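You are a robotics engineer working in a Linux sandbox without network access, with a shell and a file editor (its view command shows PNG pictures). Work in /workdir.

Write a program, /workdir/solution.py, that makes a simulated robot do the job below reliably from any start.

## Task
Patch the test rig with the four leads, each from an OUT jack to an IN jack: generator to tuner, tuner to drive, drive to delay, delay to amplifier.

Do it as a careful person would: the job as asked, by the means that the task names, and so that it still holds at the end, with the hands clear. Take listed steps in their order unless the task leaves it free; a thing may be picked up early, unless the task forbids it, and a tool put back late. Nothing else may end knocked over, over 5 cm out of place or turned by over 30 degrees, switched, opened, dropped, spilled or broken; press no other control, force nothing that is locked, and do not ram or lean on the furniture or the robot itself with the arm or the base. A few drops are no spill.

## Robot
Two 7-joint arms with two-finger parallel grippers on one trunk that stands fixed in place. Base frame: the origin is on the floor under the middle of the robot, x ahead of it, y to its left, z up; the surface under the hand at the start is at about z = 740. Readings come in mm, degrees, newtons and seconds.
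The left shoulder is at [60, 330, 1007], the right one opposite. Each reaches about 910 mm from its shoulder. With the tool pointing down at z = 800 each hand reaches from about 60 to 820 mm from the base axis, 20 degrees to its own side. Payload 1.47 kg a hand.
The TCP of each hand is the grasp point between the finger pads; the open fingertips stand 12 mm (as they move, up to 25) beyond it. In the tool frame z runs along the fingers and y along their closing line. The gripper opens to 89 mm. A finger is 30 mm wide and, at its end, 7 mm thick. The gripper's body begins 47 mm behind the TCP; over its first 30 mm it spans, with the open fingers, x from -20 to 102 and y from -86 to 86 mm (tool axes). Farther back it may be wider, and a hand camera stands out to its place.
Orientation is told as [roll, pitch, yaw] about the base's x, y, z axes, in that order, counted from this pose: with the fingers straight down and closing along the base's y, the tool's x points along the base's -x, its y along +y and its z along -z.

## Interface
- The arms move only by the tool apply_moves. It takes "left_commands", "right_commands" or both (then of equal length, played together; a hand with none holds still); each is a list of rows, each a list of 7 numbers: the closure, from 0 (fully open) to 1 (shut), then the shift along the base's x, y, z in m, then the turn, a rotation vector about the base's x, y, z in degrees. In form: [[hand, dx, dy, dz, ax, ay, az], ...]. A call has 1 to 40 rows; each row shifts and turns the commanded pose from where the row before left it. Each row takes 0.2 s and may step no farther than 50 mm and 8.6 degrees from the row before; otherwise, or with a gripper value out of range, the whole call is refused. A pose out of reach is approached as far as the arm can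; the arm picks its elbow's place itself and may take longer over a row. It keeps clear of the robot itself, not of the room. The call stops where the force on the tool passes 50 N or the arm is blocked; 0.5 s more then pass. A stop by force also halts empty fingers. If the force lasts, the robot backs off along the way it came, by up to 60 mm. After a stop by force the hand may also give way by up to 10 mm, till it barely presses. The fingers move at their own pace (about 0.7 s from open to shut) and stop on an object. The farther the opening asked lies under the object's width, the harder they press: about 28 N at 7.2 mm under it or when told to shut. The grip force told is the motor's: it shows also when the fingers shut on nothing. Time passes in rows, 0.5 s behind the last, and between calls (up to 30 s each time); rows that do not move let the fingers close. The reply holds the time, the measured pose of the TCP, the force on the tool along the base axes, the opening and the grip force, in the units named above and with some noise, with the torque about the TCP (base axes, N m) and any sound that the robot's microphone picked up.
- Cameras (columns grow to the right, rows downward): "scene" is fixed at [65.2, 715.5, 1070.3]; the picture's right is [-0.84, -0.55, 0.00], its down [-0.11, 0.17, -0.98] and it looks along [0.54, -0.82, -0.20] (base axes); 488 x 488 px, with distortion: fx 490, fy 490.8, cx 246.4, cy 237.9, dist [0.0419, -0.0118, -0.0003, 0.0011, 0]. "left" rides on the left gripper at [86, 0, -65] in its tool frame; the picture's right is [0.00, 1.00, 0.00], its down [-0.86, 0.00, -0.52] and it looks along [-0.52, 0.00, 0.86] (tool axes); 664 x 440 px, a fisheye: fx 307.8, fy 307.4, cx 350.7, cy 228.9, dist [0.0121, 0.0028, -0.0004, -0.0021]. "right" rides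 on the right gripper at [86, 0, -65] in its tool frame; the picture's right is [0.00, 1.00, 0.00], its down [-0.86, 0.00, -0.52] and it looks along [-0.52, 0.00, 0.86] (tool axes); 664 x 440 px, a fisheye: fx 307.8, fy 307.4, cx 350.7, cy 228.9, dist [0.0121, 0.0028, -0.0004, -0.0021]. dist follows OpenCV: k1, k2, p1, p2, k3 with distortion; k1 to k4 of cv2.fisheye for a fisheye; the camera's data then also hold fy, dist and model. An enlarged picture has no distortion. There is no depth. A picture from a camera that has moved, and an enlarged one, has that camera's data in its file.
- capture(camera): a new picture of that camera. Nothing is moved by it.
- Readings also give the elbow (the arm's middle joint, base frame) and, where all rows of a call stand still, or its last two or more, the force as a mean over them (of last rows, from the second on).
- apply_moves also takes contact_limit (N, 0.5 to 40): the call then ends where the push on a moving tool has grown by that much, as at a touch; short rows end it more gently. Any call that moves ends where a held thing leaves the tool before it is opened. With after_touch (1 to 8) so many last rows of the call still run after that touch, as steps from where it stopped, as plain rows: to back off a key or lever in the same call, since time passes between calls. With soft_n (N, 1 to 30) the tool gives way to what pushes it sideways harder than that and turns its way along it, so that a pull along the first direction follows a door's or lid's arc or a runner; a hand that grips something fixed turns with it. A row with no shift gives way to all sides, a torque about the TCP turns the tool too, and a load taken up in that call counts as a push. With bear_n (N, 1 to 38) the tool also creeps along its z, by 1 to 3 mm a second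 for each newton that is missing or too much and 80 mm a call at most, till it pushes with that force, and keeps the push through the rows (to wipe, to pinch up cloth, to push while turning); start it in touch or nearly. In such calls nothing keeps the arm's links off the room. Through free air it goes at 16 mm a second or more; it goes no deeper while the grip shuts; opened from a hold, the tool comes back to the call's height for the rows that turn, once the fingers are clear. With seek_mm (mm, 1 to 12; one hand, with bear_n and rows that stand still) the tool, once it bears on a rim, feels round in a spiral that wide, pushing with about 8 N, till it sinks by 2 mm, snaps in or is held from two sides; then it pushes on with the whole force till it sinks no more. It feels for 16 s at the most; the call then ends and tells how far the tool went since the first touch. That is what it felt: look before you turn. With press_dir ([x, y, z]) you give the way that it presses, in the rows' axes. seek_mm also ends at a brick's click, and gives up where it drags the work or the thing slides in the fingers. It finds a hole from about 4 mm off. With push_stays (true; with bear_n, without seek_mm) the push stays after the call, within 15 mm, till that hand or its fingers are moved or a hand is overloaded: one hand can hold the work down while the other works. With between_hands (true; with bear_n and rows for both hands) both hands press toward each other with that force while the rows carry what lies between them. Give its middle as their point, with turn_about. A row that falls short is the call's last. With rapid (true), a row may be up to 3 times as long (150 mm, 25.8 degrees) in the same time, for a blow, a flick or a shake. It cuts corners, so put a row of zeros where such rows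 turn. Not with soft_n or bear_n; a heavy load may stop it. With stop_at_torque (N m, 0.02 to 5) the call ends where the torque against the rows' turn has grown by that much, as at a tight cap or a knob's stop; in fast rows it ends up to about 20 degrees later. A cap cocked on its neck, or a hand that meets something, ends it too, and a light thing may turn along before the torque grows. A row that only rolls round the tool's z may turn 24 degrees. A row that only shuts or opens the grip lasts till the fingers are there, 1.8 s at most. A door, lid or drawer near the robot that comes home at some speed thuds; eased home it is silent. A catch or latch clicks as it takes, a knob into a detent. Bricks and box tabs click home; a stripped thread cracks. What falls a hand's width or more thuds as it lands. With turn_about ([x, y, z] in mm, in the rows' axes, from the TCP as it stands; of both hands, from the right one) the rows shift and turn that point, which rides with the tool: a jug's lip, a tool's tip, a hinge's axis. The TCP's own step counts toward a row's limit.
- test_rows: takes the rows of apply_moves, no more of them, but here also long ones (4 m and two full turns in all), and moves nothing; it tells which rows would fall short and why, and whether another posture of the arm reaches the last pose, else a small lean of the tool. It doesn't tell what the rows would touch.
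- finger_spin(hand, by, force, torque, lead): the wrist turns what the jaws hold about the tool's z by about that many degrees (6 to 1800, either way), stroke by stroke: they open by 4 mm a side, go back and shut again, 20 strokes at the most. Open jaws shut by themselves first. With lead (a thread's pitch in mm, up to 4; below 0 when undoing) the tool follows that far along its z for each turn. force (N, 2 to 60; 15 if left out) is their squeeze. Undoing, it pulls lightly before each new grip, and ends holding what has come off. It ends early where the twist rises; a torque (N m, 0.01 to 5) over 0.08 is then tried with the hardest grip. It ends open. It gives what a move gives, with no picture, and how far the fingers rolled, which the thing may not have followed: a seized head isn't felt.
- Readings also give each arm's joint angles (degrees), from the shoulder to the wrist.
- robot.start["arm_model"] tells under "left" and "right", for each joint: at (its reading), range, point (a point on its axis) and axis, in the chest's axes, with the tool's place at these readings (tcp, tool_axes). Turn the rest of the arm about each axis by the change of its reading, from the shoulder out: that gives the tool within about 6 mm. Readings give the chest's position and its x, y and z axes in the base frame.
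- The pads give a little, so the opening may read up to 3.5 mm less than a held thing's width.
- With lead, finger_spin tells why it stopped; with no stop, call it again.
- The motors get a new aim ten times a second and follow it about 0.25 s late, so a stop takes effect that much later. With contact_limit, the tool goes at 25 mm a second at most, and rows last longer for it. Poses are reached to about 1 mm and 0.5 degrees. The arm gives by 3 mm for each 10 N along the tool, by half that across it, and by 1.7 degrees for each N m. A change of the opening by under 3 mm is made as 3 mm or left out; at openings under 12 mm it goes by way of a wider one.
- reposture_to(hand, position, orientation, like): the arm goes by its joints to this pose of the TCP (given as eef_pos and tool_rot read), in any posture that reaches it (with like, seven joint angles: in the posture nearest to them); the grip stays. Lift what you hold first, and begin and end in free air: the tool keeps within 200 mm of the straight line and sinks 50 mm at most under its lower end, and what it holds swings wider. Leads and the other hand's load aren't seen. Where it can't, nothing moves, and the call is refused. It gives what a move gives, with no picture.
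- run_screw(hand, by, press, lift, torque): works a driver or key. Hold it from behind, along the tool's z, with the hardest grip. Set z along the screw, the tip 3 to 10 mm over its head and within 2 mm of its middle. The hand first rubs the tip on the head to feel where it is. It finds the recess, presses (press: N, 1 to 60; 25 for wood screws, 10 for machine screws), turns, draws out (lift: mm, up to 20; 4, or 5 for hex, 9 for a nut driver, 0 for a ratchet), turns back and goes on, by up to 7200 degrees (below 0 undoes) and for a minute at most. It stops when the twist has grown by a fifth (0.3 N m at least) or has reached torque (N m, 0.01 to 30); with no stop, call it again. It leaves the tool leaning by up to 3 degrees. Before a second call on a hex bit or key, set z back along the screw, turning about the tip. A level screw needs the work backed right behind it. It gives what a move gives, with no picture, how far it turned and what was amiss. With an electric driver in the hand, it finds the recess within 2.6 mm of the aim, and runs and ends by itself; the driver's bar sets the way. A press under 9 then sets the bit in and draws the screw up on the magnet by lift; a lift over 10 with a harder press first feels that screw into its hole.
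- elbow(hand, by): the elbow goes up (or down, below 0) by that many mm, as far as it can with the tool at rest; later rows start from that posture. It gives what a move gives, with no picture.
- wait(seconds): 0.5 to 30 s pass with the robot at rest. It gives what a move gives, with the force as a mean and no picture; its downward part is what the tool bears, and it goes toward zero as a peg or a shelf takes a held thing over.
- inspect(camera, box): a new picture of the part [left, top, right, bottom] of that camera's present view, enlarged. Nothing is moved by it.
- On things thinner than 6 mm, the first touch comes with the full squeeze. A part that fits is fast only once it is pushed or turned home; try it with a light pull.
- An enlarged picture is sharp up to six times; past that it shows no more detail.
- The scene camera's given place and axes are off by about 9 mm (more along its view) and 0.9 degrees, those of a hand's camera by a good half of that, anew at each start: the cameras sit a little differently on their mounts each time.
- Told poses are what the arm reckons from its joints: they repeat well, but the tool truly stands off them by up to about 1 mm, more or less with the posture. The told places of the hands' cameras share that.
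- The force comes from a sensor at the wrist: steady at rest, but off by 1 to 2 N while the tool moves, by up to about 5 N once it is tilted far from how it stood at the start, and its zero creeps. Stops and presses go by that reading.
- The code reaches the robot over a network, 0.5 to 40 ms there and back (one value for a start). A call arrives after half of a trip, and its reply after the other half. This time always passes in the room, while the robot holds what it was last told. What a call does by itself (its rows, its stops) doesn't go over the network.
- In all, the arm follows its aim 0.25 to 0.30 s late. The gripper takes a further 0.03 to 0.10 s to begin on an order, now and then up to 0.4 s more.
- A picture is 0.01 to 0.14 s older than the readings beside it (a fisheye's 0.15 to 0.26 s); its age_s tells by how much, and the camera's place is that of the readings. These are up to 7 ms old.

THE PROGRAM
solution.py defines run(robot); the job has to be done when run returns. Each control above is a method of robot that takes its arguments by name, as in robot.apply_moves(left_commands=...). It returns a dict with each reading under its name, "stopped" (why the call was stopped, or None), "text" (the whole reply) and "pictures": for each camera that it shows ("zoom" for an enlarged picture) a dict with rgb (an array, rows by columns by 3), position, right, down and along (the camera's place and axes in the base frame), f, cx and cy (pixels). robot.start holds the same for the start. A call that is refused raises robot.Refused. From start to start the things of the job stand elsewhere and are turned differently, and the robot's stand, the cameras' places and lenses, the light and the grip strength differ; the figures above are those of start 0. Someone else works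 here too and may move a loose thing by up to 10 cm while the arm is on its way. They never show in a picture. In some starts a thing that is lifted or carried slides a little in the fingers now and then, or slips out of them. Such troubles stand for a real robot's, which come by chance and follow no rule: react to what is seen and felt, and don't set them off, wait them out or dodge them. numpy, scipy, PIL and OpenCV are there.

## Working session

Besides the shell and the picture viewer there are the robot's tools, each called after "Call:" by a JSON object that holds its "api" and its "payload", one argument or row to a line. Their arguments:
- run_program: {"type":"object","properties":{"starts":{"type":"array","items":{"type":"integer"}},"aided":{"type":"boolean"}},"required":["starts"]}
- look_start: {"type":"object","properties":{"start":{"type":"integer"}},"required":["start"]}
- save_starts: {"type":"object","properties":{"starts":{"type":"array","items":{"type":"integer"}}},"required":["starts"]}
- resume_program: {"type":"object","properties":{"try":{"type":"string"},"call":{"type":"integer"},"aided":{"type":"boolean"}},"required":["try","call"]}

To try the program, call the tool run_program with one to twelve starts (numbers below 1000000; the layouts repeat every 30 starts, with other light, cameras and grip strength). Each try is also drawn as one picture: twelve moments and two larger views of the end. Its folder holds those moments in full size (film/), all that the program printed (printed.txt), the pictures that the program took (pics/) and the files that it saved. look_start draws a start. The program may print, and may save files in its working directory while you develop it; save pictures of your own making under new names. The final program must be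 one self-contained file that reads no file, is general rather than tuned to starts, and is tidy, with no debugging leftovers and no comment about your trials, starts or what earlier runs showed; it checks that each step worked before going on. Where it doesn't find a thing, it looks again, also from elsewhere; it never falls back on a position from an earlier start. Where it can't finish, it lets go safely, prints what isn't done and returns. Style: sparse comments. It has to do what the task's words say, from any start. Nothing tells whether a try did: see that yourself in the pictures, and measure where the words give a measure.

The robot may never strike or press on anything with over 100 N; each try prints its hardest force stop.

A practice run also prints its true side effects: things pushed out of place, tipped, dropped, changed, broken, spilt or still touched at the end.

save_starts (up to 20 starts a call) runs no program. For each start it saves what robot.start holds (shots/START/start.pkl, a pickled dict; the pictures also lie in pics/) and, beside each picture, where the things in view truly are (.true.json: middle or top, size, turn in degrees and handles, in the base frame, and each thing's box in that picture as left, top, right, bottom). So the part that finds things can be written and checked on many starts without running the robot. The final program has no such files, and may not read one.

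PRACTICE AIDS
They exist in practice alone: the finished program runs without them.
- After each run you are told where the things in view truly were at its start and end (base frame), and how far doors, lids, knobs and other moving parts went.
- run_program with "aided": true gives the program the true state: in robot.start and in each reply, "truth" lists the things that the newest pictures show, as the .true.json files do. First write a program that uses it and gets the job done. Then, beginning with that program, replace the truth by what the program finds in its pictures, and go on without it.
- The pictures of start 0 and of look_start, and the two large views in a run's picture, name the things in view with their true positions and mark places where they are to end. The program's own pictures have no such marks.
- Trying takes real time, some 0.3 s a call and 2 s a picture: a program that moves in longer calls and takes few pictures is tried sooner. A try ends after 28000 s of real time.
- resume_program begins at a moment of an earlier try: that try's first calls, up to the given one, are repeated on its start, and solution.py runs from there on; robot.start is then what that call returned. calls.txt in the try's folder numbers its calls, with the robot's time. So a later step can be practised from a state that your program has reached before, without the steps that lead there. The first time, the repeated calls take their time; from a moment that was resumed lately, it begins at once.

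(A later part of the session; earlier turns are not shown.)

```bash
cd /workdir && wc -l src/*.py && cat src/a_core.py
```

```text
  269 src/a_core.py
  228 src/b_rig.py
  145 src/c_plugs.py
   56 src/d_held.py
  449 src/e_job.py
 1147 total
"""Patches the test rig: generator > tuner > drive > delay > amplifier."""
import itertools
from dataclasses import dataclass, replace

import cv2
import numpy as np
from scipy import ndimage
from scipy.optimize import least_squares, linear_sum_assignment
from scipy.spatial.distance import cdist
from scipy.spatial.transform import Rotation

CHAIN = ("generator", "tuner", "drive", "delay", "amplifier")
# Each lead's hue, how far that may be off, and its saturation.
COLOURS = {"red": (2, 11, 0.74), "yellow": (50, 12, 0.76), "green": (134, 30, 0.59), "purple": (272, 28, 0.5)}
UP = np.array([0.0, 0.0, 1.0])
BENCH = 740.0

# Sizes in mm. Places on a plug are counted from its middle toward its tip.
JACK_HEIGHT, JACK_PITCH, HOLE_RADIUS, BOARD_DEPTH = 48.0, 40.0, 3.5, 15.0
PEDAL_HEIGHT, AMPLIFIER_HEIGHT = 95.0, 215.0
PLUG_RADIUS, PIN_RADIUS, CONE_RADIUS, CABLE_RADIUS = 6.9, 3.15, 3.8, 2.3
PLUG_TIP, PLUG_SHOULDER, BARREL_FRONT, GRASP_AT, BARREL_REAR, PLUG_TAIL = 38.0, 8.0, 2.5, -12.0, -29.5, -38.0

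# The gripper and its camera, in the tool frame.
TOOL_DOWN = np.diag([-1.0, 1.0, -1.0])
FULL_OPENING, FINGER_HALF_WIDTH, FINGER_LENGTH = 89.0, 15.0, 25.2
FINGER_CORNER = np.array([15.0, 51.8, 10.5])
CAMERA_PLACE = np.array([86.0, 0.0, -65.0])
CAMERA_AXES = np.array([[0.0, -0.8557, -0.5175], [1.0, 0.0, 0.0], [0.0, -0.5175, 0.8557]])
HOME_POSTURE = [-85.0, 45.0, 110.0, 105.0, -42.0, 95.0, -150.0]
PITCH, AMPLIFIER_PITCH = -10.0, -22.0
CLEAR_HEIGHT, HOVER = BENCH + 140, 60.0
GRIPPER_CORNERS = np.array([(x, side * y, z) for side in (-1, 1) for x, y, z in (
    (-15, 18, 25), (15, 18, 25), (-20, 70, -47), (102, 70, -47), (-56, 35, -85), (102, 50, -85))], float)
PLUG_OPENING, CABLE_OPENING, FINGER_ROOM, OVER_CABLES = 20.0, 14.0, 8.0, 4.8
LEAD_SPAN, ENTERED, DEEPEST = 230.0, 9.0, 36.0

# Forces in N, and how the arm is let give way to a side load, in mm per N and degrees per N m.
CARRY_FORCE, PUSH_FORCE = 8.0, 36.0
GIVE, TURN_GIVE = np.array([0.0, 0.15, 0.3]), 1.7

# How far a plug may be off a first guess: along, across and up in mm, to the side and up in degrees.
LYING = np.array([5.0, 5.0, 0.05, 8.0, 0.1])
SEATED = np.array([6.0, 1.5, 0.1, 2.0, 0.3])
HELD = np.array([1.0, 0.6, 0.5, 1.5, 0.7])
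SLIPPED = np.array([3.0, 0.7, 2.5, 2.0, 5.0])


class Setback(Exception):
    """A step did not work; it can be tried again."""


def unit(v):
    return v / np.linalg.norm(v, axis=-1, keepdims=True)


def heading(yaw, rise=0.0):
    a, b = np.radians([yaw, rise])
    return np.array([np.cos(a) * np.cos(b), np.sin(a) * np.cos(b), np.sin(b)])


def wrap(angle):
    return (angle + 180.0) % 360.0 - 180.0


def tool_axes(angles):
    return Rotation.from_euler("xyz", angles, degrees=True).as_matrix() @ TOOL_DOWN


def disc(radius):
    span = np.arange(-int(radius), int(radius) + 1)
    return (np.hypot(span[:, None], span[None]) <= radius).astype(np.uint8)


class View:
    """A picture with its camera. The mount is the camera's true shift and turn on the hand."""

    def __init__(self, picture, mount=None):
        self.picture = picture
        self.rgb = picture.get("rgb")
        self.f = np.array([picture["f"], picture.get("fy", picture["f"])])
        self.centre = np.array([picture["cx"], picture["cy"]])
        self.fisheye = picture["dist"] if picture.get("model") == "fisheye" else None
        self.position = np.array(picture["position"], float)
        self.axes = np.stack([picture["right"], picture["down"], picture["along"]], 1)
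        if mount is not None:
            self.position = self.position + self.axes @ mount[:3]
            self.axes = self.axes @ Rotation.from_rotvec(mount[3:], degrees=True).as_matrix()

    def _bend(self, angle):
        return np.polyval([*self.fisheye[::-1], 1.0], angle ** 2)

    def project(self, points):
        local = (np.asarray(points, float) - self.position) @ self.axes
        if self.fisheye is None:
            scale = 1.0 / np.maximum(local[..., 2], 1e-3)
        else:
            radius = np.hypot(local[..., 0], local[..., 1]) + 1e-9
            angle = np.arctan2(radius, local[..., 2])
            scale = angle * self._bend(angle) / radius
        return local[..., :2] * scale[..., None] * self.f + self.centre

    def ray(self, pixels):
        flat = (np.asarray(pixels, float) - self.centre) / self.f
        depth = np.ones(flat.shape[:-1])
        if self.fisheye is not None:
            angle = radius = np.linalg.norm(flat, axis=-1) + 1e-9
            for _ in range(6):
                angle = radius / self._bend(angle)
            depth = radius / np.tan(angle)
        return unit(np.concatenate([flat, depth[..., None]], -1) @ self.axes.T)

    def hit(self, pixels, point, normal):
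        ray = self.ray(pixels)
        return self.position + ray * ((point - self.position) @ normal / (ray @ normal))[..., None]

    def shows(self, points):
        pixels = self.project(points)
        return np.all((pixels >= 1) & (pixels <= np.array(self.rgb.shape[1::-1]) - 2), -1)

    def sample(self, image, points):
        """The image's values at a two-dimensional array of points."""
        pixels = self.project(points).astype(np.float32)
        return cv2.remap(image, pixels, None, cv2.INTER_LINEAR, borderMode=cv2.BORDER_REPLICATE)

    def mm_per_pixel(self, point):
        return np.linalg.norm(point - self.position) / self.f[0]


class Hand:
    def __init__(self, robot, name):
        self.robot, self.name = robot, name
        self.side = 1 if name == "left" else -1
        self.reply = robot.start
        self.lens = robot.start["pictures"][name]
        self.opening = FULL_OPENING
        self.mount = np.zeros(6)
        self.rig = None
        self.snapped = False

    def reading(self, what):
        return np.array(self.reply[f"{self.name}_{what}"], float)

    @property
    def position(self):
        return self.reading("eef_pos")

    @property
    def angles(self):
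        roll, pitch, yaw = self.reading("tool_rot")
        return np.array([roll, pitch, self.unwound(yaw)])

    @property
    def axes(self):
        return tool_axes(self.angles)

    @property
    def width(self):
        return float(self.reading("grip_width"))

    @property
    def load(self):
        return np.array([self.reading("force"), self.reading("wrist_torque")])

    def unwound(self, yaw):
        """The wrist turns far one way and little the other; this is the yaw within its range."""
        return wrap(yaw - 105 * self.side) + 105 * self.side

    def rows(self, path, step=45.0, turn=8.0):
        closure = 1.0 - self.opening / FULL_OPENING
        rows, place, angles = [], self.position, self.angles
        for goal, goal_angles in path:
            goal_angles = angles if goal_angles is None else np.array(goal_angles, float)
            count = int(max(np.linalg.norm(goal - place) / step, np.abs(goal_angles - angles).sum() / turn)) + 1
            frames = [tool_axes(a) for a in np.linspace(angles, goal_angles, count + 1)]
            for before, after in zip(frames, frames[1:]):
                spin = Rotation.from_matrix(after @ before.T).as_rotvec(degrees=True)
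                rows.append([closure, *((goal - place) / count / 1000).tolist(), *spin.tolist()])
            place, angles = np.array(goal, float), goal_angles
        return rows

    def still(self, count):
        return [[1.0 - self.opening / FULL_OPENING] + [0.0] * 6] * count

    def play(self, rows, **options):
        """Plays the rows; tells whether they ran to their end."""
        for first in range(0, len(rows), 40):
            try:
                self.reply = self.robot.apply_moves(**{f"{self.name}_commands": rows[first:first + 40]}, **options)
            except self.robot.Refused as refusal:
                raise Setback(f"a move was refused: {refusal}") from refusal
            self.snapped |= any(line.startswith("heard") and "snap" in line for line in self.reply["text"].splitlines())
            if self.reply["stopped"]:
                return False
        return True

    def nudge(self, shift, turn=(0.0, 0.0, 0.0)):
        """One small step from the commanded pose, and a rest to read the load."""
        closure = self.still(1)[0][0]
        return self.play([[closure, *(shift / 1000).tolist(), *np.clip(turn, -2, 2).tolist()]] + self.still(3))

    def follow(self, path, step=45.0, **options):
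        """Goes through poses (place, angles or None) where nothing should be in the way."""
        place, angles = path[-1]
        for poses in (path, path[-1:]):
            if not self.play(self.rows(poses, step) + self.still(2), **options):
                break
            turned = 0.0 if angles is None else np.abs(self.angles - angles).max()
            if np.linalg.norm(self.position - place) < 3 and turned < 2:
                return
        raise Setback(f"the {self.name} hand did not get to {np.round(place)}: {self.reply['stopped'] or 'out of reach'}")

    def move(self, place, angles=None, step=45.0, **options):
        self.follow([(np.array(place, float), angles)], step, **options)

    def feel(self, place, limit, step=2.5):
        """Moves slowly toward the place; tells whether it touched something."""
        return not self.play(self.rows([(place, None)], step), contact_limit=limit)

    def reaches(self, path):
        rows = self.rows(path, 150.0, 45.0)
        return len(rows) <= 40 and "fall short" not in self.robot.test_rows(**{f"{self.name}_commands": rows})["text"]

    def set_opening(self, opening):
        self.opening = opening
        self.play(self.still(4))

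    def nominal_picture(self, place, axes):
        right, down, along = (axes @ CAMERA_AXES).T
        return dict(self.lens, position=place + axes @ CAMERA_PLACE, right=right, down=down, along=along)

    def look(self):
        return View(self.robot.capture(camera=self.name)["pictures"][self.name], self.mount)

    def zoom(self, point, half):
        """An enlarged picture round the point; half is half its width in pixels of the plain picture."""
        pixel = View(self.nominal_picture(self.position, self.axes), self.mount).project(point)
        u, v = np.clip(pixel, half, np.array(self.lens["rgb"].shape[1::-1]) - 1 - half).astype(int).tolist()
        reply = self.robot.inspect(camera=self.name, box=[u - half, v - half, u + half, v + half])
        return View(reply["pictures"]["zoom"], self.mount)

    def rise(self):
        """Goes straight up to the clear height, and opens wider if a cable has caught on the fingers."""
        for wider in (12.0, 30.0, FULL_OPENING):
            if self.position[2] < CLEAR_HEIGHT - 5 and self.feel(np.array([*self.position[:2], CLEAR_HEIGHT]), CARRY_FORCE, 5.0):
                self.set_opening(min(self.opening + wider, FULL_OPENING))
        if self.position[2] < CLEAR_HEIGHT - 20:
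            raise Setback(f"the {self.name} hand cannot rise")

    def travel(self, place, angles):
        """Goes to a pose by way of a height that is clear of the plugs and pedals."""
        self.rise()
        over = [(np.array([*place[:2], CLEAR_HEIGHT]), angles)] if place[2] < CLEAR_HEIGHT else []
        self.follow(over + [(np.array(place, float), angles)])

    def park(self):
        """Goes aside, in a posture with the elbow out, which leaves the wrist free to turn both ways."""
        place = np.array([500.0, 380.0 * self.side, BENCH + 320])
        if np.linalg.norm(self.position - place) > 15:
            self.rise()
            self.play(self.rows([(place, (0, 0, 0))]) + self.still(2))
        if np.linalg.norm(self.position - place) > 15 or np.abs(self.reading("joint angles") - HOME_POSTURE).max() > 35:
            try:
                self.reply = self.robot.reposture_to(hand=self.name, position=place.tolist(), orientation=[0, 0, 0],
                                                     like=HOME_POSTURE)
            except self.robot.Refused as refusal:
                raise Setback(f"the {self.name} arm cannot get aside: {refusal}") from refusal
```

```bash
cd /workdir && cat src/e_job.py
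```

```text
@dataclass
class Grasp:
    """Fingers round a point of something that lies on the bench, their tips lift above the bench."""
    point: np.ndarray
    yaw: float
    pitch: float
    opening: float
    lift: float = 0.0

    @property
    def angles(self):
        return 0.0, self.pitch, self.yaw

    @property
    def place(self):
        lean = np.radians(abs(self.pitch))
        height = BENCH + self.lift + FINGER_LENGTH * np.cos(lean) + FINGER_HALF_WIDTH * np.sin(lean)
        down = tool_axes(self.angles)[:, 2]
        return self.point + down * (height - self.point[2]) / down[2]

    def pose(self, above=0.0):
        return self.place + above * UP, self.angles

    def lack(self, clutter):
        """How much room is missing for the fingers."""
        return max(self.opening / 2 + FINGER_ROOM - room(clutter, self.point, self.yaw), 0.0)


class Patcher:
    def __init__(self, hands, links):
        self.hands, self.links = hands, links
        self.jacks = [jack for link in links for jack in link]
        self.amplifier = links[-1][1]
        self.failures, self.moves = dict.fromkeys(COLOURS, 0), dict.fromkeys(COLOURS, 0)
        self.random = np.random.default_rng(0)

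    def use(self, hand):
        for other in self.hands:
            if other is not hand:
                other.park()
        return hand

    def by_nearness(self, y):
        return sorted(self.hands, key=lambda hand: -hand.side * y)

    def pitch_for(self, jack):
        return AMPLIFIER_PITCH if jack is self.amplifier else PITCH

    def clearance(self, rig, place, angles):
        """How far the gripper keeps off the board, the pedals and the amplifier."""
        points = place + GRIPPER_CORNERS @ tool_axes(angles).T
        height = points[:, 2] - BENCH
        top = np.where(points[:, 1] < self.amplifier.y + 40, AMPLIFIER_HEIGHT, PEDAL_HEIGHT)
        return (rig.distance(points) - np.where(height < 30, BOARD_DEPTH, 0))[height < top].min(initial=99.0)

    def whim(self, colour):
        """A random cost that grows with a lead's troubles, so that the same try is not repeated."""
        return self.random.uniform(0, 15 * (self.failures[colour] + self.moves[colour]) + 1)

    # Looking and choosing

    def stands_in_jack(self, plug, bench):
        point = bench.view.hit(bench.view.project(plug.at(GRASP_AT)), bench.rig.at(0.0), UP)
        return bench.rig.distance(point) < 55 and any(
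            jack.colour == plug.colour and abs(point[1] - jack.y) < 12 for jack in self.jacks)

    def overview(self, shift):
        """The loose plugs, each with the clutter round it."""
        sightings = []
        for hand in self.hands:
            self.use(hand).travel([540 + shift[0], (140 + shift[1]) * hand.side, BENCH + 260], (0, 10, 0))
            bench = Bench(hand.look(), hand.rig)
            for colour in COLOURS:
                sightings += [(score - abs(plug.centre[1] - bench.view.position[1]) / 800, plug, bench)
                              for plug, score in bench.plugs(colour) if not self.stands_in_jack(plug, bench)]
        loose = {}
        for _, plug, bench in sorted(sightings, key=lambda s: -s[0]):
            kin = [other for other in loose if other.colour == plug.colour]
            seated = sum(jack.colour == plug.colour for jack in self.jacks)
            if len(kin) + seated < 2 and all(np.linalg.norm(other.centre - plug.centre) > 13 for other in kin):
                loose[plug] = bench
        return {plug: bench.clutter(plug, loose) for plug, bench in loose.items()}

    def assign(self, loose):
        """Each lead's link: the one it has begun, or else one near where it lies."""
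        links = {jack.colour: link for link in self.links for jack in link if jack.colour}
        fresh = [colour for colour in COLOURS if colour not in links and any(p.colour == colour for p in loose)]
        free = [link for link in self.links if not any(jack.colour for jack in link)]
        if fresh and free:
            lead_y = [[np.mean([p.centre[1] for p in loose if p.colour == colour])] for colour in fresh]
            link_y = [[np.mean([jack.y for jack in link])] for link in free]
            for i, k in zip(*linear_sum_assignment(cdist(lead_y, link_y, "sqeuclidean"))):
                links[fresh[i]] = free[k]
        return links

    def choose(self, loose):
        """The plug and jack to join next, or None: first what is begun, lies free and covers no other plug."""
        blocked = {plug: Grasp(plug.at(GRASP_AT), plug.yaw, PITCH, PLUG_OPENING).lack(clutter) > 0
                   for plug, clutter in loose.items()}
        options = []
        for colour, link in self.assign(loose).items():
            plugs = sorted((p for p in loose if p.colour == colour), key=lambda p: p.centre[1])
            jacks = sorted((jack for jack in link if not jack.colour), key=lambda jack: jack.y)
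            low, high = sorted(jack.y for jack in link)
            covered = sum(low - 25 < p.centre[1] < high + 25 for p in loose if p.colour != colour)
            pairs = zip(plugs, jacks) if len(plugs) == len(jacks) else itertools.product(plugs, jacks)
            for plug, jack in pairs:
                cost = 100 * blocked[plug] + 30 * (self.failures[colour] + self.moves[colour])
                if len(jacks) == 2:
                    inward = (jack.y - plug.centre[1]) * (1 if jack is jacks[0] else -1)
                    cost += 110 + 20 * covered + 30 * sum(blocked[p] for p in plugs) + 0.5 * np.clip(inward, 0, 100)
                options.append((cost, plug, jack))
        return min(options, key=lambda option: option[0])[1:] if options else None

    def study(self, rough):
        """A close look from above; gives the plug, its cable and the clutter."""
        hand = self.use(self.by_nearness(rough.centre[1])[0])
        hand.opening = FULL_OPENING
        hand.travel([np.clip(rough.centre[0] + 10, 380, 600), rough.centre[1], BENCH + 200], (0, 10, 0))
        bench = Bench(hand.zoom(rough.at(-40.0), 160), hand.rig)
        plugs = [plug for colour in COLOURS for plug, _ in bench.plugs(colour)]
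        near = [p for p in plugs if p.colour == rough.colour and np.linalg.norm(p.centre - rough.centre) < 25]
        if not near:
            raise Setback(f"the {rough.colour} plug is no longer where it was")
        plug = min(near, key=lambda p: np.linalg.norm(p.centre - rough.centre))
        plug = fit_plug([bench.view], plug, LYING)[0]
        cable = bench.view.hit(bench.view.project(bench.cable(plug)), (BENCH + CABLE_RADIUS) * UP, UP)
        return plug, cable, bench.clutter(plug, plugs)

    # Taking and putting down

    def grip(self, hand, grasp, least_width):
        """Feels down to the bench, or to just over the cables on it, and shuts."""
        hand.move(*grasp.pose(hand.position[2] - grasp.place[2]), step=10)
        touched = hand.feel(grasp.place - (0 if grasp.lift else 2) * UP, 3)
        if hand.position[2] > grasp.place[2] + 2.5:
            raise Setback("something is under the fingers")
        hand.move([*grasp.place[:2], hand.position[2] + 0.6 if touched else grasp.place[2]], step=2)
        hand.set_opening(0)
        if not least_width < hand.width < 15.5:
            raise Setback(f"the fingers shut to {hand.width:.1f} mm")

    def take_plug(self, hand, plug, grasp, least_fit):
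        """Looks again from just above, and takes the plug by its barrel; gives it in the tool frame."""
        along = (grasp.point - plug.centre) @ plug.direction
        hand.opening = grasp.opening
        hand.travel(*grasp.pose(HOVER))
        seen, fits = fit_plug([hand.zoom(plug.at(GRASP_AT), 80)], plug, LYING, reach=6.0)
        if fits.mean() < least_fit:
            raise Setback(f"the {plug.colour} plug is not clearly in sight")
        grasp.point, grasp.yaw = seen.at(along), grasp.yaw + np.clip(wrap(seen.yaw - plug.yaw), -3, 3)
        self.grip(hand, grasp, 11.5)
        point, direction = hand.axes.T @ (grasp.point - hand.position), unit(hand.axes.T @ seen.direction * [1, 0, 1])
        return Plug(plug.colour, point * [1, 0, 1] - along * direction, direction)

    def take_cable(self, hand, colour, grasp):
        hand.opening = grasp.opening
        hand.travel(*grasp.pose(HOVER))
        view, aside = hand.zoom(grasp.point, 60), np.arange(-7, 7.1, 0.25)
        strip = Plug(colour, grasp.point, heading(grasp.yaw)).at(*np.meshgrid(np.arange(-5.0, 6), aside))
        profile = view.sample(tint(view.rgb, colour), strip).mean(1)
        if profile.max() < 0.4:
            raise Setback(f"the {colour} cable is no longer where it was")
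        grasp.point = grasp.point + np.average(aside, weights=profile ** 2) * heading(grasp.yaw + 90)
        self.grip(hand, grasp, 0.8)

    # Making room

    def holds(self, plug, cable, clutter):
        """Places on the barrel or the cable to take hold of, best first."""
        tall, options = clutter[clutter[:, 2] > BENCH + 10], []
        for along in np.arange(-32.0, 9, 4):
            grasp = Grasp(plug.at(along), plug.yaw, 0.0, PLUG_OPENING)
            cost = abs(along - GRASP_AT) + 15 * grasp.lack(tall) + 100 * (room(clutter, grasp.point, plug.yaw) < 5)
            if grasp.lack(clutter):
                grasp.lift = OVER_CABLES
                cost += 20 + grasp.lack(clutter)
            options.append((cost + self.whim(plug.colour), grasp))
        for k in range(5, min(len(cable) - 3, 26), 2):
            way = cable[k - 3] - cable[k + 3]
            grasp = Grasp(cable[k], np.degrees(np.arctan2(way[1], way[0])), 0.0, CABLE_OPENING)
            options.append((55 + k + 15 * grasp.lack(clutter) + self.whim(plug.colour), grasp))
        return [grasp for _, grasp in sorted(options, key=lambda option: option[0])]

    def free_places(self, plug, jack, clutter, rig):
        """Poses in which the plug would lie clear and within reach of its jack, best first."""
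        tied = [rig.at(other.y) - 46 * rig.normal for other in self.jacks if other.colour == plug.colour]
        low, high = min(self.amplifier.y - 100, plug.centre[1]), max(self.jacks[0].y + 40, plug.centre[1])
        yaws, options = {np.clip(plug.yaw, -most, most) for most in (0, 15, 30)}, []
        for back, y, yaw in itertools.product(range(75, 260, 12), plug.centre[1] + np.arange(-156, 157, 12), yaws):
            centre = rig.at(y) - back * rig.normal - (rig.z - BENCH - PLUG_RADIUS) * UP
            goal = Plug(plug.colour, centre, heading(yaw))
            if low <= y <= high and all(np.linalg.norm(goal.at(PLUG_TAIL) - end) < LEAD_SPAN for end in tied):
                cost = (3 * max(34 - room(clutter, goal.at(GRASP_AT), yaw, 28), 0) + 0.3 * abs(wrap(yaw - plug.yaw))
                        + 0.15 * np.linalg.norm(centre - plug.centre) + 0.1 * back + 0.2 * max(abs(y - jack.y) - 80, 0))
                options.append((cost + self.whim(plug.colour) / 2, goal))
        return [goal for _, goal in sorted(options, key=lambda option: option[0])]

    def ways_to_move(self, plug, cable, clutter, places):
        """Pairs of a hold and where to bring it. A cable is just drawn back, with the plug in its wake."""
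        for hold in self.holds(plug, cable, clutter)[:8]:
            along = (hold.point - plug.centre) @ plug.direction
            if hold.opening == PLUG_OPENING:
                goals = [Grasp(p.at(along), plug.yaw + wrap(p.yaw - plug.yaw), 0.0, 0.0, hold.lift) for p in places[:40:10]]
            else:
                length = np.linalg.norm(hold.point - plug.at(GRASP_AT))
                goals = [Grasp(hold.point - min(length, 80) * heading(hold.yaw), hold.yaw, 0.0, 0.0)]
            yield from ((hold, goal) for goal in goals)

    def make_room(self, plug, cable, clutter, around, jack):
        """Moves a plug that cannot be plugged in as it lies to a better place."""
        places = self.free_places(plug, jack, np.r_[clutter, around], self.hands[0].rig)
        for hand in self.by_nearness(plug.centre[1]):
            self.use(hand)
            for (hold, goal), flip in itertools.product(self.ways_to_move(plug, cable, clutter, places), (0, 180)):
                yaw = hand.unwound(hold.yaw + flip)
                start, end = replace(hold, yaw=yaw), replace(goal, yaw=yaw + goal.yaw - hold.yaw)
                if (all(self.clearance(hand.rig, *g.pose()) > 5 and -60 < hand.side * g.yaw < 260 for g in (start, end))
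                        and hand.reaches([start.pose(CLEAR_HEIGHT - BENCH), start.pose(), end.pose()])):
                    return self.carry(hand, plug, clutter, start, end)
        raise Setback(f"there is no hold on the {plug.colour} lead")

    def carry(self, hand, plug, clutter, start, end):
        if start.opening == PLUG_OPENING:
            self.take_plug(hand, plug, start, 0.35)
            drawn = self.drawn_out(hand, plug, clutter)
            path = [(drawn, None), (drawn + 22 * UP, None), end.pose(28)]
        else:
            self.take_cable(hand, plug.colour, start)
            path = [start.pose(8), end.pose(8)]
        hand.follow(path, 5, contact_limit=CARRY_FORCE)
        let_go(hand)

    def drawn_out(self, hand, plug, clutter):
        """Where the hand has the plug off the bench, and out from under any cable across its pin."""
        crossed = room(clutter, plug.at(22.0), plug.yaw) < 8
        return hand.position - 45 * crossed * plug.direction + 6 * UP

    # Plugging in

    def plug_grasp(self, hand, plug, jack):
        """A grasp from which this hand can bring the plug to the jack, or None."""
        for askew in (0, 8):
            yaw = hand.unwound(plug.yaw + askew * hand.side)
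            grasp = Grasp(plug.at(GRASP_AT), yaw, self.pitch_for(jack), PLUG_OPENING + 0.55 * askew)
            home = hand.rig.at(jack.y) - 20 * hand.rig.normal + 20 * UP
            spare = (grasp.place, (0, grasp.pitch, yaw - 3 * hand.side))
            if (abs(yaw) < 150 and self.clearance(hand.rig, *grasp.pose()) > 5
                    and hand.reaches([grasp.pose(CLEAR_HEIGHT - BENCH), spare, (home, (0, grasp.pitch, hand.rig.yaw))])):
                return grasp
        return None

    def aim(self, hand, held, point):
        """The pose that puts the held plug's tip on the point, square to the rig."""
        x, y, z = held.direction
        angles = (0.0, np.degrees(np.arctan2(-z, -x)), hand.rig.yaw - np.degrees(np.arcsin(y)))
        return point - tool_axes(angles) @ held.at(PLUG_TIP), angles

    def route(self, hand, held, jack, drawn):
        """The way from the bench over the other plugs to just before the jack."""
        normal = hand.rig.normal
        before, square = self.aim(hand, held, hand.rig.at(jack.y) - 15 * normal)
        over = before - 12 * normal + 38 * UP
        lifted = np.array([min(drawn[0] - 8, over[0] - 5), drawn[1], over[2]])
        return [(drawn, None), (lifted, None), (over, square), (before, square)]

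    def push(self, hand, held, rest):
        """Pushes the plug in step by step, giving way to side loads, and eases off; tells how deep its tip got."""
        normal, commanded, enough = hand.rig.normal, hand.position, PUSH_FORCE
        hand.snapped = False
        for _ in range(50):
            tip = hand.axes @ held.at(PLUG_TIP)
            depth = -hand.rig.distance(hand.position + tip)
            force, torque = hand.load - rest
            thrust = -force @ normal
            side, twist = force + thrust * normal, torque + np.cross(tip / 1000, thrust * normal)
            if hand.snapped:
                enough = min(enough, thrust + 7)
            most = enough if depth > ENTERED else 10.0
            if thrust > most or depth > DEEPEST or self.clearance(hand.rig, hand.position, hand.angles) < 1:
                break
            shift = (2.0 if np.linalg.norm(side) < 3 and thrust < most - 8 else 0.9) * normal + GIVE * side
            commanded = commanded + shift
            if not hand.nudge(shift, TURN_GIVE * twist):
                return depth
        hand.nudge(hand.position - commanded)
        return depth

    def insert(self, hand, held, jack):
        """Aims by what the camera shows of plug and hole, and pushes; feels for the hole if the tip misses it."""
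        normal = hand.rig.normal
        for seek in (3, 5, 8):
            hole = hand.rig.at(jack.y)
            view = hand.zoom(hole - 45 * normal, 85)
            held = see_held(hand, held, view)
            seen = fit_hole(view, hole, normal)
            hole = hole if seen is None else seen
            hand.move(*self.aim(hand, held, hole - 9 * normal), step=5, contact_limit=CARRY_FORCE)
            hand.move(hole - 6 * normal - hand.axes @ held.at(PLUG_TIP), step=5, contact_limit=CARRY_FORCE)
            rest = hand.load
            hand.feel(hand.position + 12 * normal, 4, step=1)
            hand.play(hand.still(3))
            depth = self.push(hand, held, rest)
            if depth < ENTERED and hand.width > 10:
                hand.play(hand.still(5), bear_n=8, seek_mm=seek, press_dir=normal.tolist(),
                          turn_about=(hand.axes @ held.at(PLUG_TIP)).tolist())
                hand.play(hand.still(3))
                depth = self.push(hand, held, rest)
            if depth >= ENTERED or hand.width < 10:
                jack.colour = held.colour
                return
            hand.move(hand.position - (depth + 10) * normal, step=5)
            hand.move(*self.aim(hand, held, hole - 15 * normal), step=5)
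        raise Setback(f"the {held.colour} plug did not find the {jack.name} jack")

    def release(self, hand):
        hand.set_opening(26)
        hand.nudge(-6 * hand.rig.normal)
        hand.feel(hand.position - 8 * hand.rig.normal + 40 * UP, CARRY_FORCE, step=5)
        hand.rise()

    def gap(self, hand, jack):
        """How far the plug stands out from home, or None where none is in the jack."""
        normal, hole = hand.rig.normal, hand.rig.at(jack.y)
        for back, aside in ((50, 0), (75, 25), (75, -25)):
            hand.travel(hole - back * normal + aside * np.cross(UP, normal) + 105 * UP, (0, PITCH, hand.rig.yaw))
            view = hand.zoom(hole - 30 * normal, 75)
            fitted = [fit_plug([view], Plug(jack.colour, hole - (PLUG_SHOULDER + out) * normal, normal), SEATED)
                      for out in (0, 7, 14, 21)]
            plug, fits = max(fitted, key=lambda fit: fit[1].mean())
            if fits.mean() > 0.55:
                return hand.rig.distance(plug.at(PLUG_SHOULDER))
        return None

    def press_home(self, hand, jack, gap):
        """Takes a plug that stands in its jack anew and pushes it."""
        normal = hand.rig.normal
        direction = tool_axes((0, self.pitch_for(jack), 0)).T @ heading(0)
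        held = Plug(jack.colour, np.array([0, 0, 17.0]) + 16 * direction, direction)
        place, angles = self.aim(hand, held, hand.rig.at(jack.y) + (PLUG_TIP - PLUG_SHOULDER - gap) * normal)
        hand.opening = 26
        hand.travel(place - 10 * normal + 45 * UP, angles)
        hand.move(place, step=2.5, contact_limit=4)
        rest = hand.load
        hand.set_opening(0)
        if hand.width > 10:
            self.push(hand, held, rest)
            jack.gap_limit = 6.0
        self.release(hand)

    def confirm(self, hand, jack):
        """Looks whether the plug is home; presses it if it was not heard to snap, or has come out since."""
        jack.home = False
        for _ in range(3):
            gap = self.gap(hand, jack)
            if gap is None:
                colour, jack.colour, jack.gap_limit = jack.colour, None, -np.inf
                raise Setback(f"the {colour} plug is not in the {jack.name} jack")
            if gap < jack.gap_limit:
                jack.home, jack.gap_limit = True, gap + 2
                return
            self.press_home(hand, jack, gap)
        raise Setback(f"the plug does not go home in the {jack.name} jack")

    def connect(self, rough, jack, around):
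        """Brings the plug into the jack, or first to a place where it can be taken."""
        plug, cable, clutter = self.study(rough)
        for hand in self.by_nearness((plug.centre[1] + jack.y) / 2):
            grasp = self.plug_grasp(self.use(hand), plug, jack)
            if grasp:
                break
        if grasp is None or grasp.lack(clutter) or self.failures[plug.colour] > 2 * self.moves[plug.colour] + 1:
            self.make_room(plug, cable, clutter, around, jack)
            self.moves[plug.colour] += 1
            return
        held = self.take_plug(hand, plug, grasp, 0.6)
        hand.follow(self.route(hand, held, jack, self.drawn_out(hand, plug, clutter)), 5, contact_limit=CARRY_FORCE)
        self.insert(hand, held, jack)
        jack.gap_limit = 4.5 if hand.snapped else -np.inf
        self.release(hand)
        self.check([jack])
        self.failures[plug.colour] = self.moves[plug.colour] = 0

    def check(self, jacks):
        for jack in sorted(jacks, key=lambda jack: jack.y):
            self.confirm(self.use(self.by_nearness(jack.y)[0]), jack)

    def step(self):
        """Does the next thing that is left to do."""
        for shift in ((0, 0), (-110, 60), (30, -90), (-40, 160)):
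            loose = self.overview(shift)
            choice = self.choose(loose)
            if choice:
                plug, jack = choice
                try:
                    return self.connect(plug, jack, loose[plug])
                except Setback:
                    self.failures[plug.colour] += 1
                    raise
        raise Setback("no loose plug is in sight")

    def work(self):
        for _ in range(40):
            try:
                for hand in self.hands:
                    let_go(hand)
                    hand.park()
                self.check(jack for jack in self.jacks if jack.colour and not jack.home)
                if all(jack.home for jack in self.jacks):
                    return self.check(self.jacks)
                self.step()
            except Setback as setback:
                print("Trying again:", setback)


def let_go(hand):
    """Lays what the hand holds on the bench, opens and rises."""
    if hand.opening == 0:
        if hand.width > 2:
            short = 90 - hand.rig.distance(hand.position)
            if short > 0 and hand.position[2] > BENCH + 60:
                hand.feel(hand.position - short * hand.rig.normal, CARRY_FORCE, step=5)
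            hand.feel(np.array([*hand.position[:2], BENCH + FINGER_LENGTH + 2]), 3, step=3)
        hand.set_opening(26)
        hand.feel(hand.position + 25 * UP, CARRY_FORCE, step=5)
        hand.set_opening(40)
    hand.rise()


def run(robot):
    hands = [Hand(robot, "right"), Hand(robot, "left")]
    links = None
    try:
        for hand in hands:
            hand.park()
        links = survey(hands)
        Patcher(hands, links).work()
    except Setback as setback:
        print("Giving up:", setback)
    finally:
        for hand in hands:
            try:
                let_go(hand)
                hand.park()
            except Setback as setback:
                print("Not clear:", setback)
        undone = [f"{source} to {sink}" for k, (source, sink) in enumerate(zip(CHAIN, CHAIN[1:]))
                  if not links or not all(jack.home for jack in links[k])]
        print("Not done: " + ", ".join(undone) if undone else "All four leads are patched.")
```

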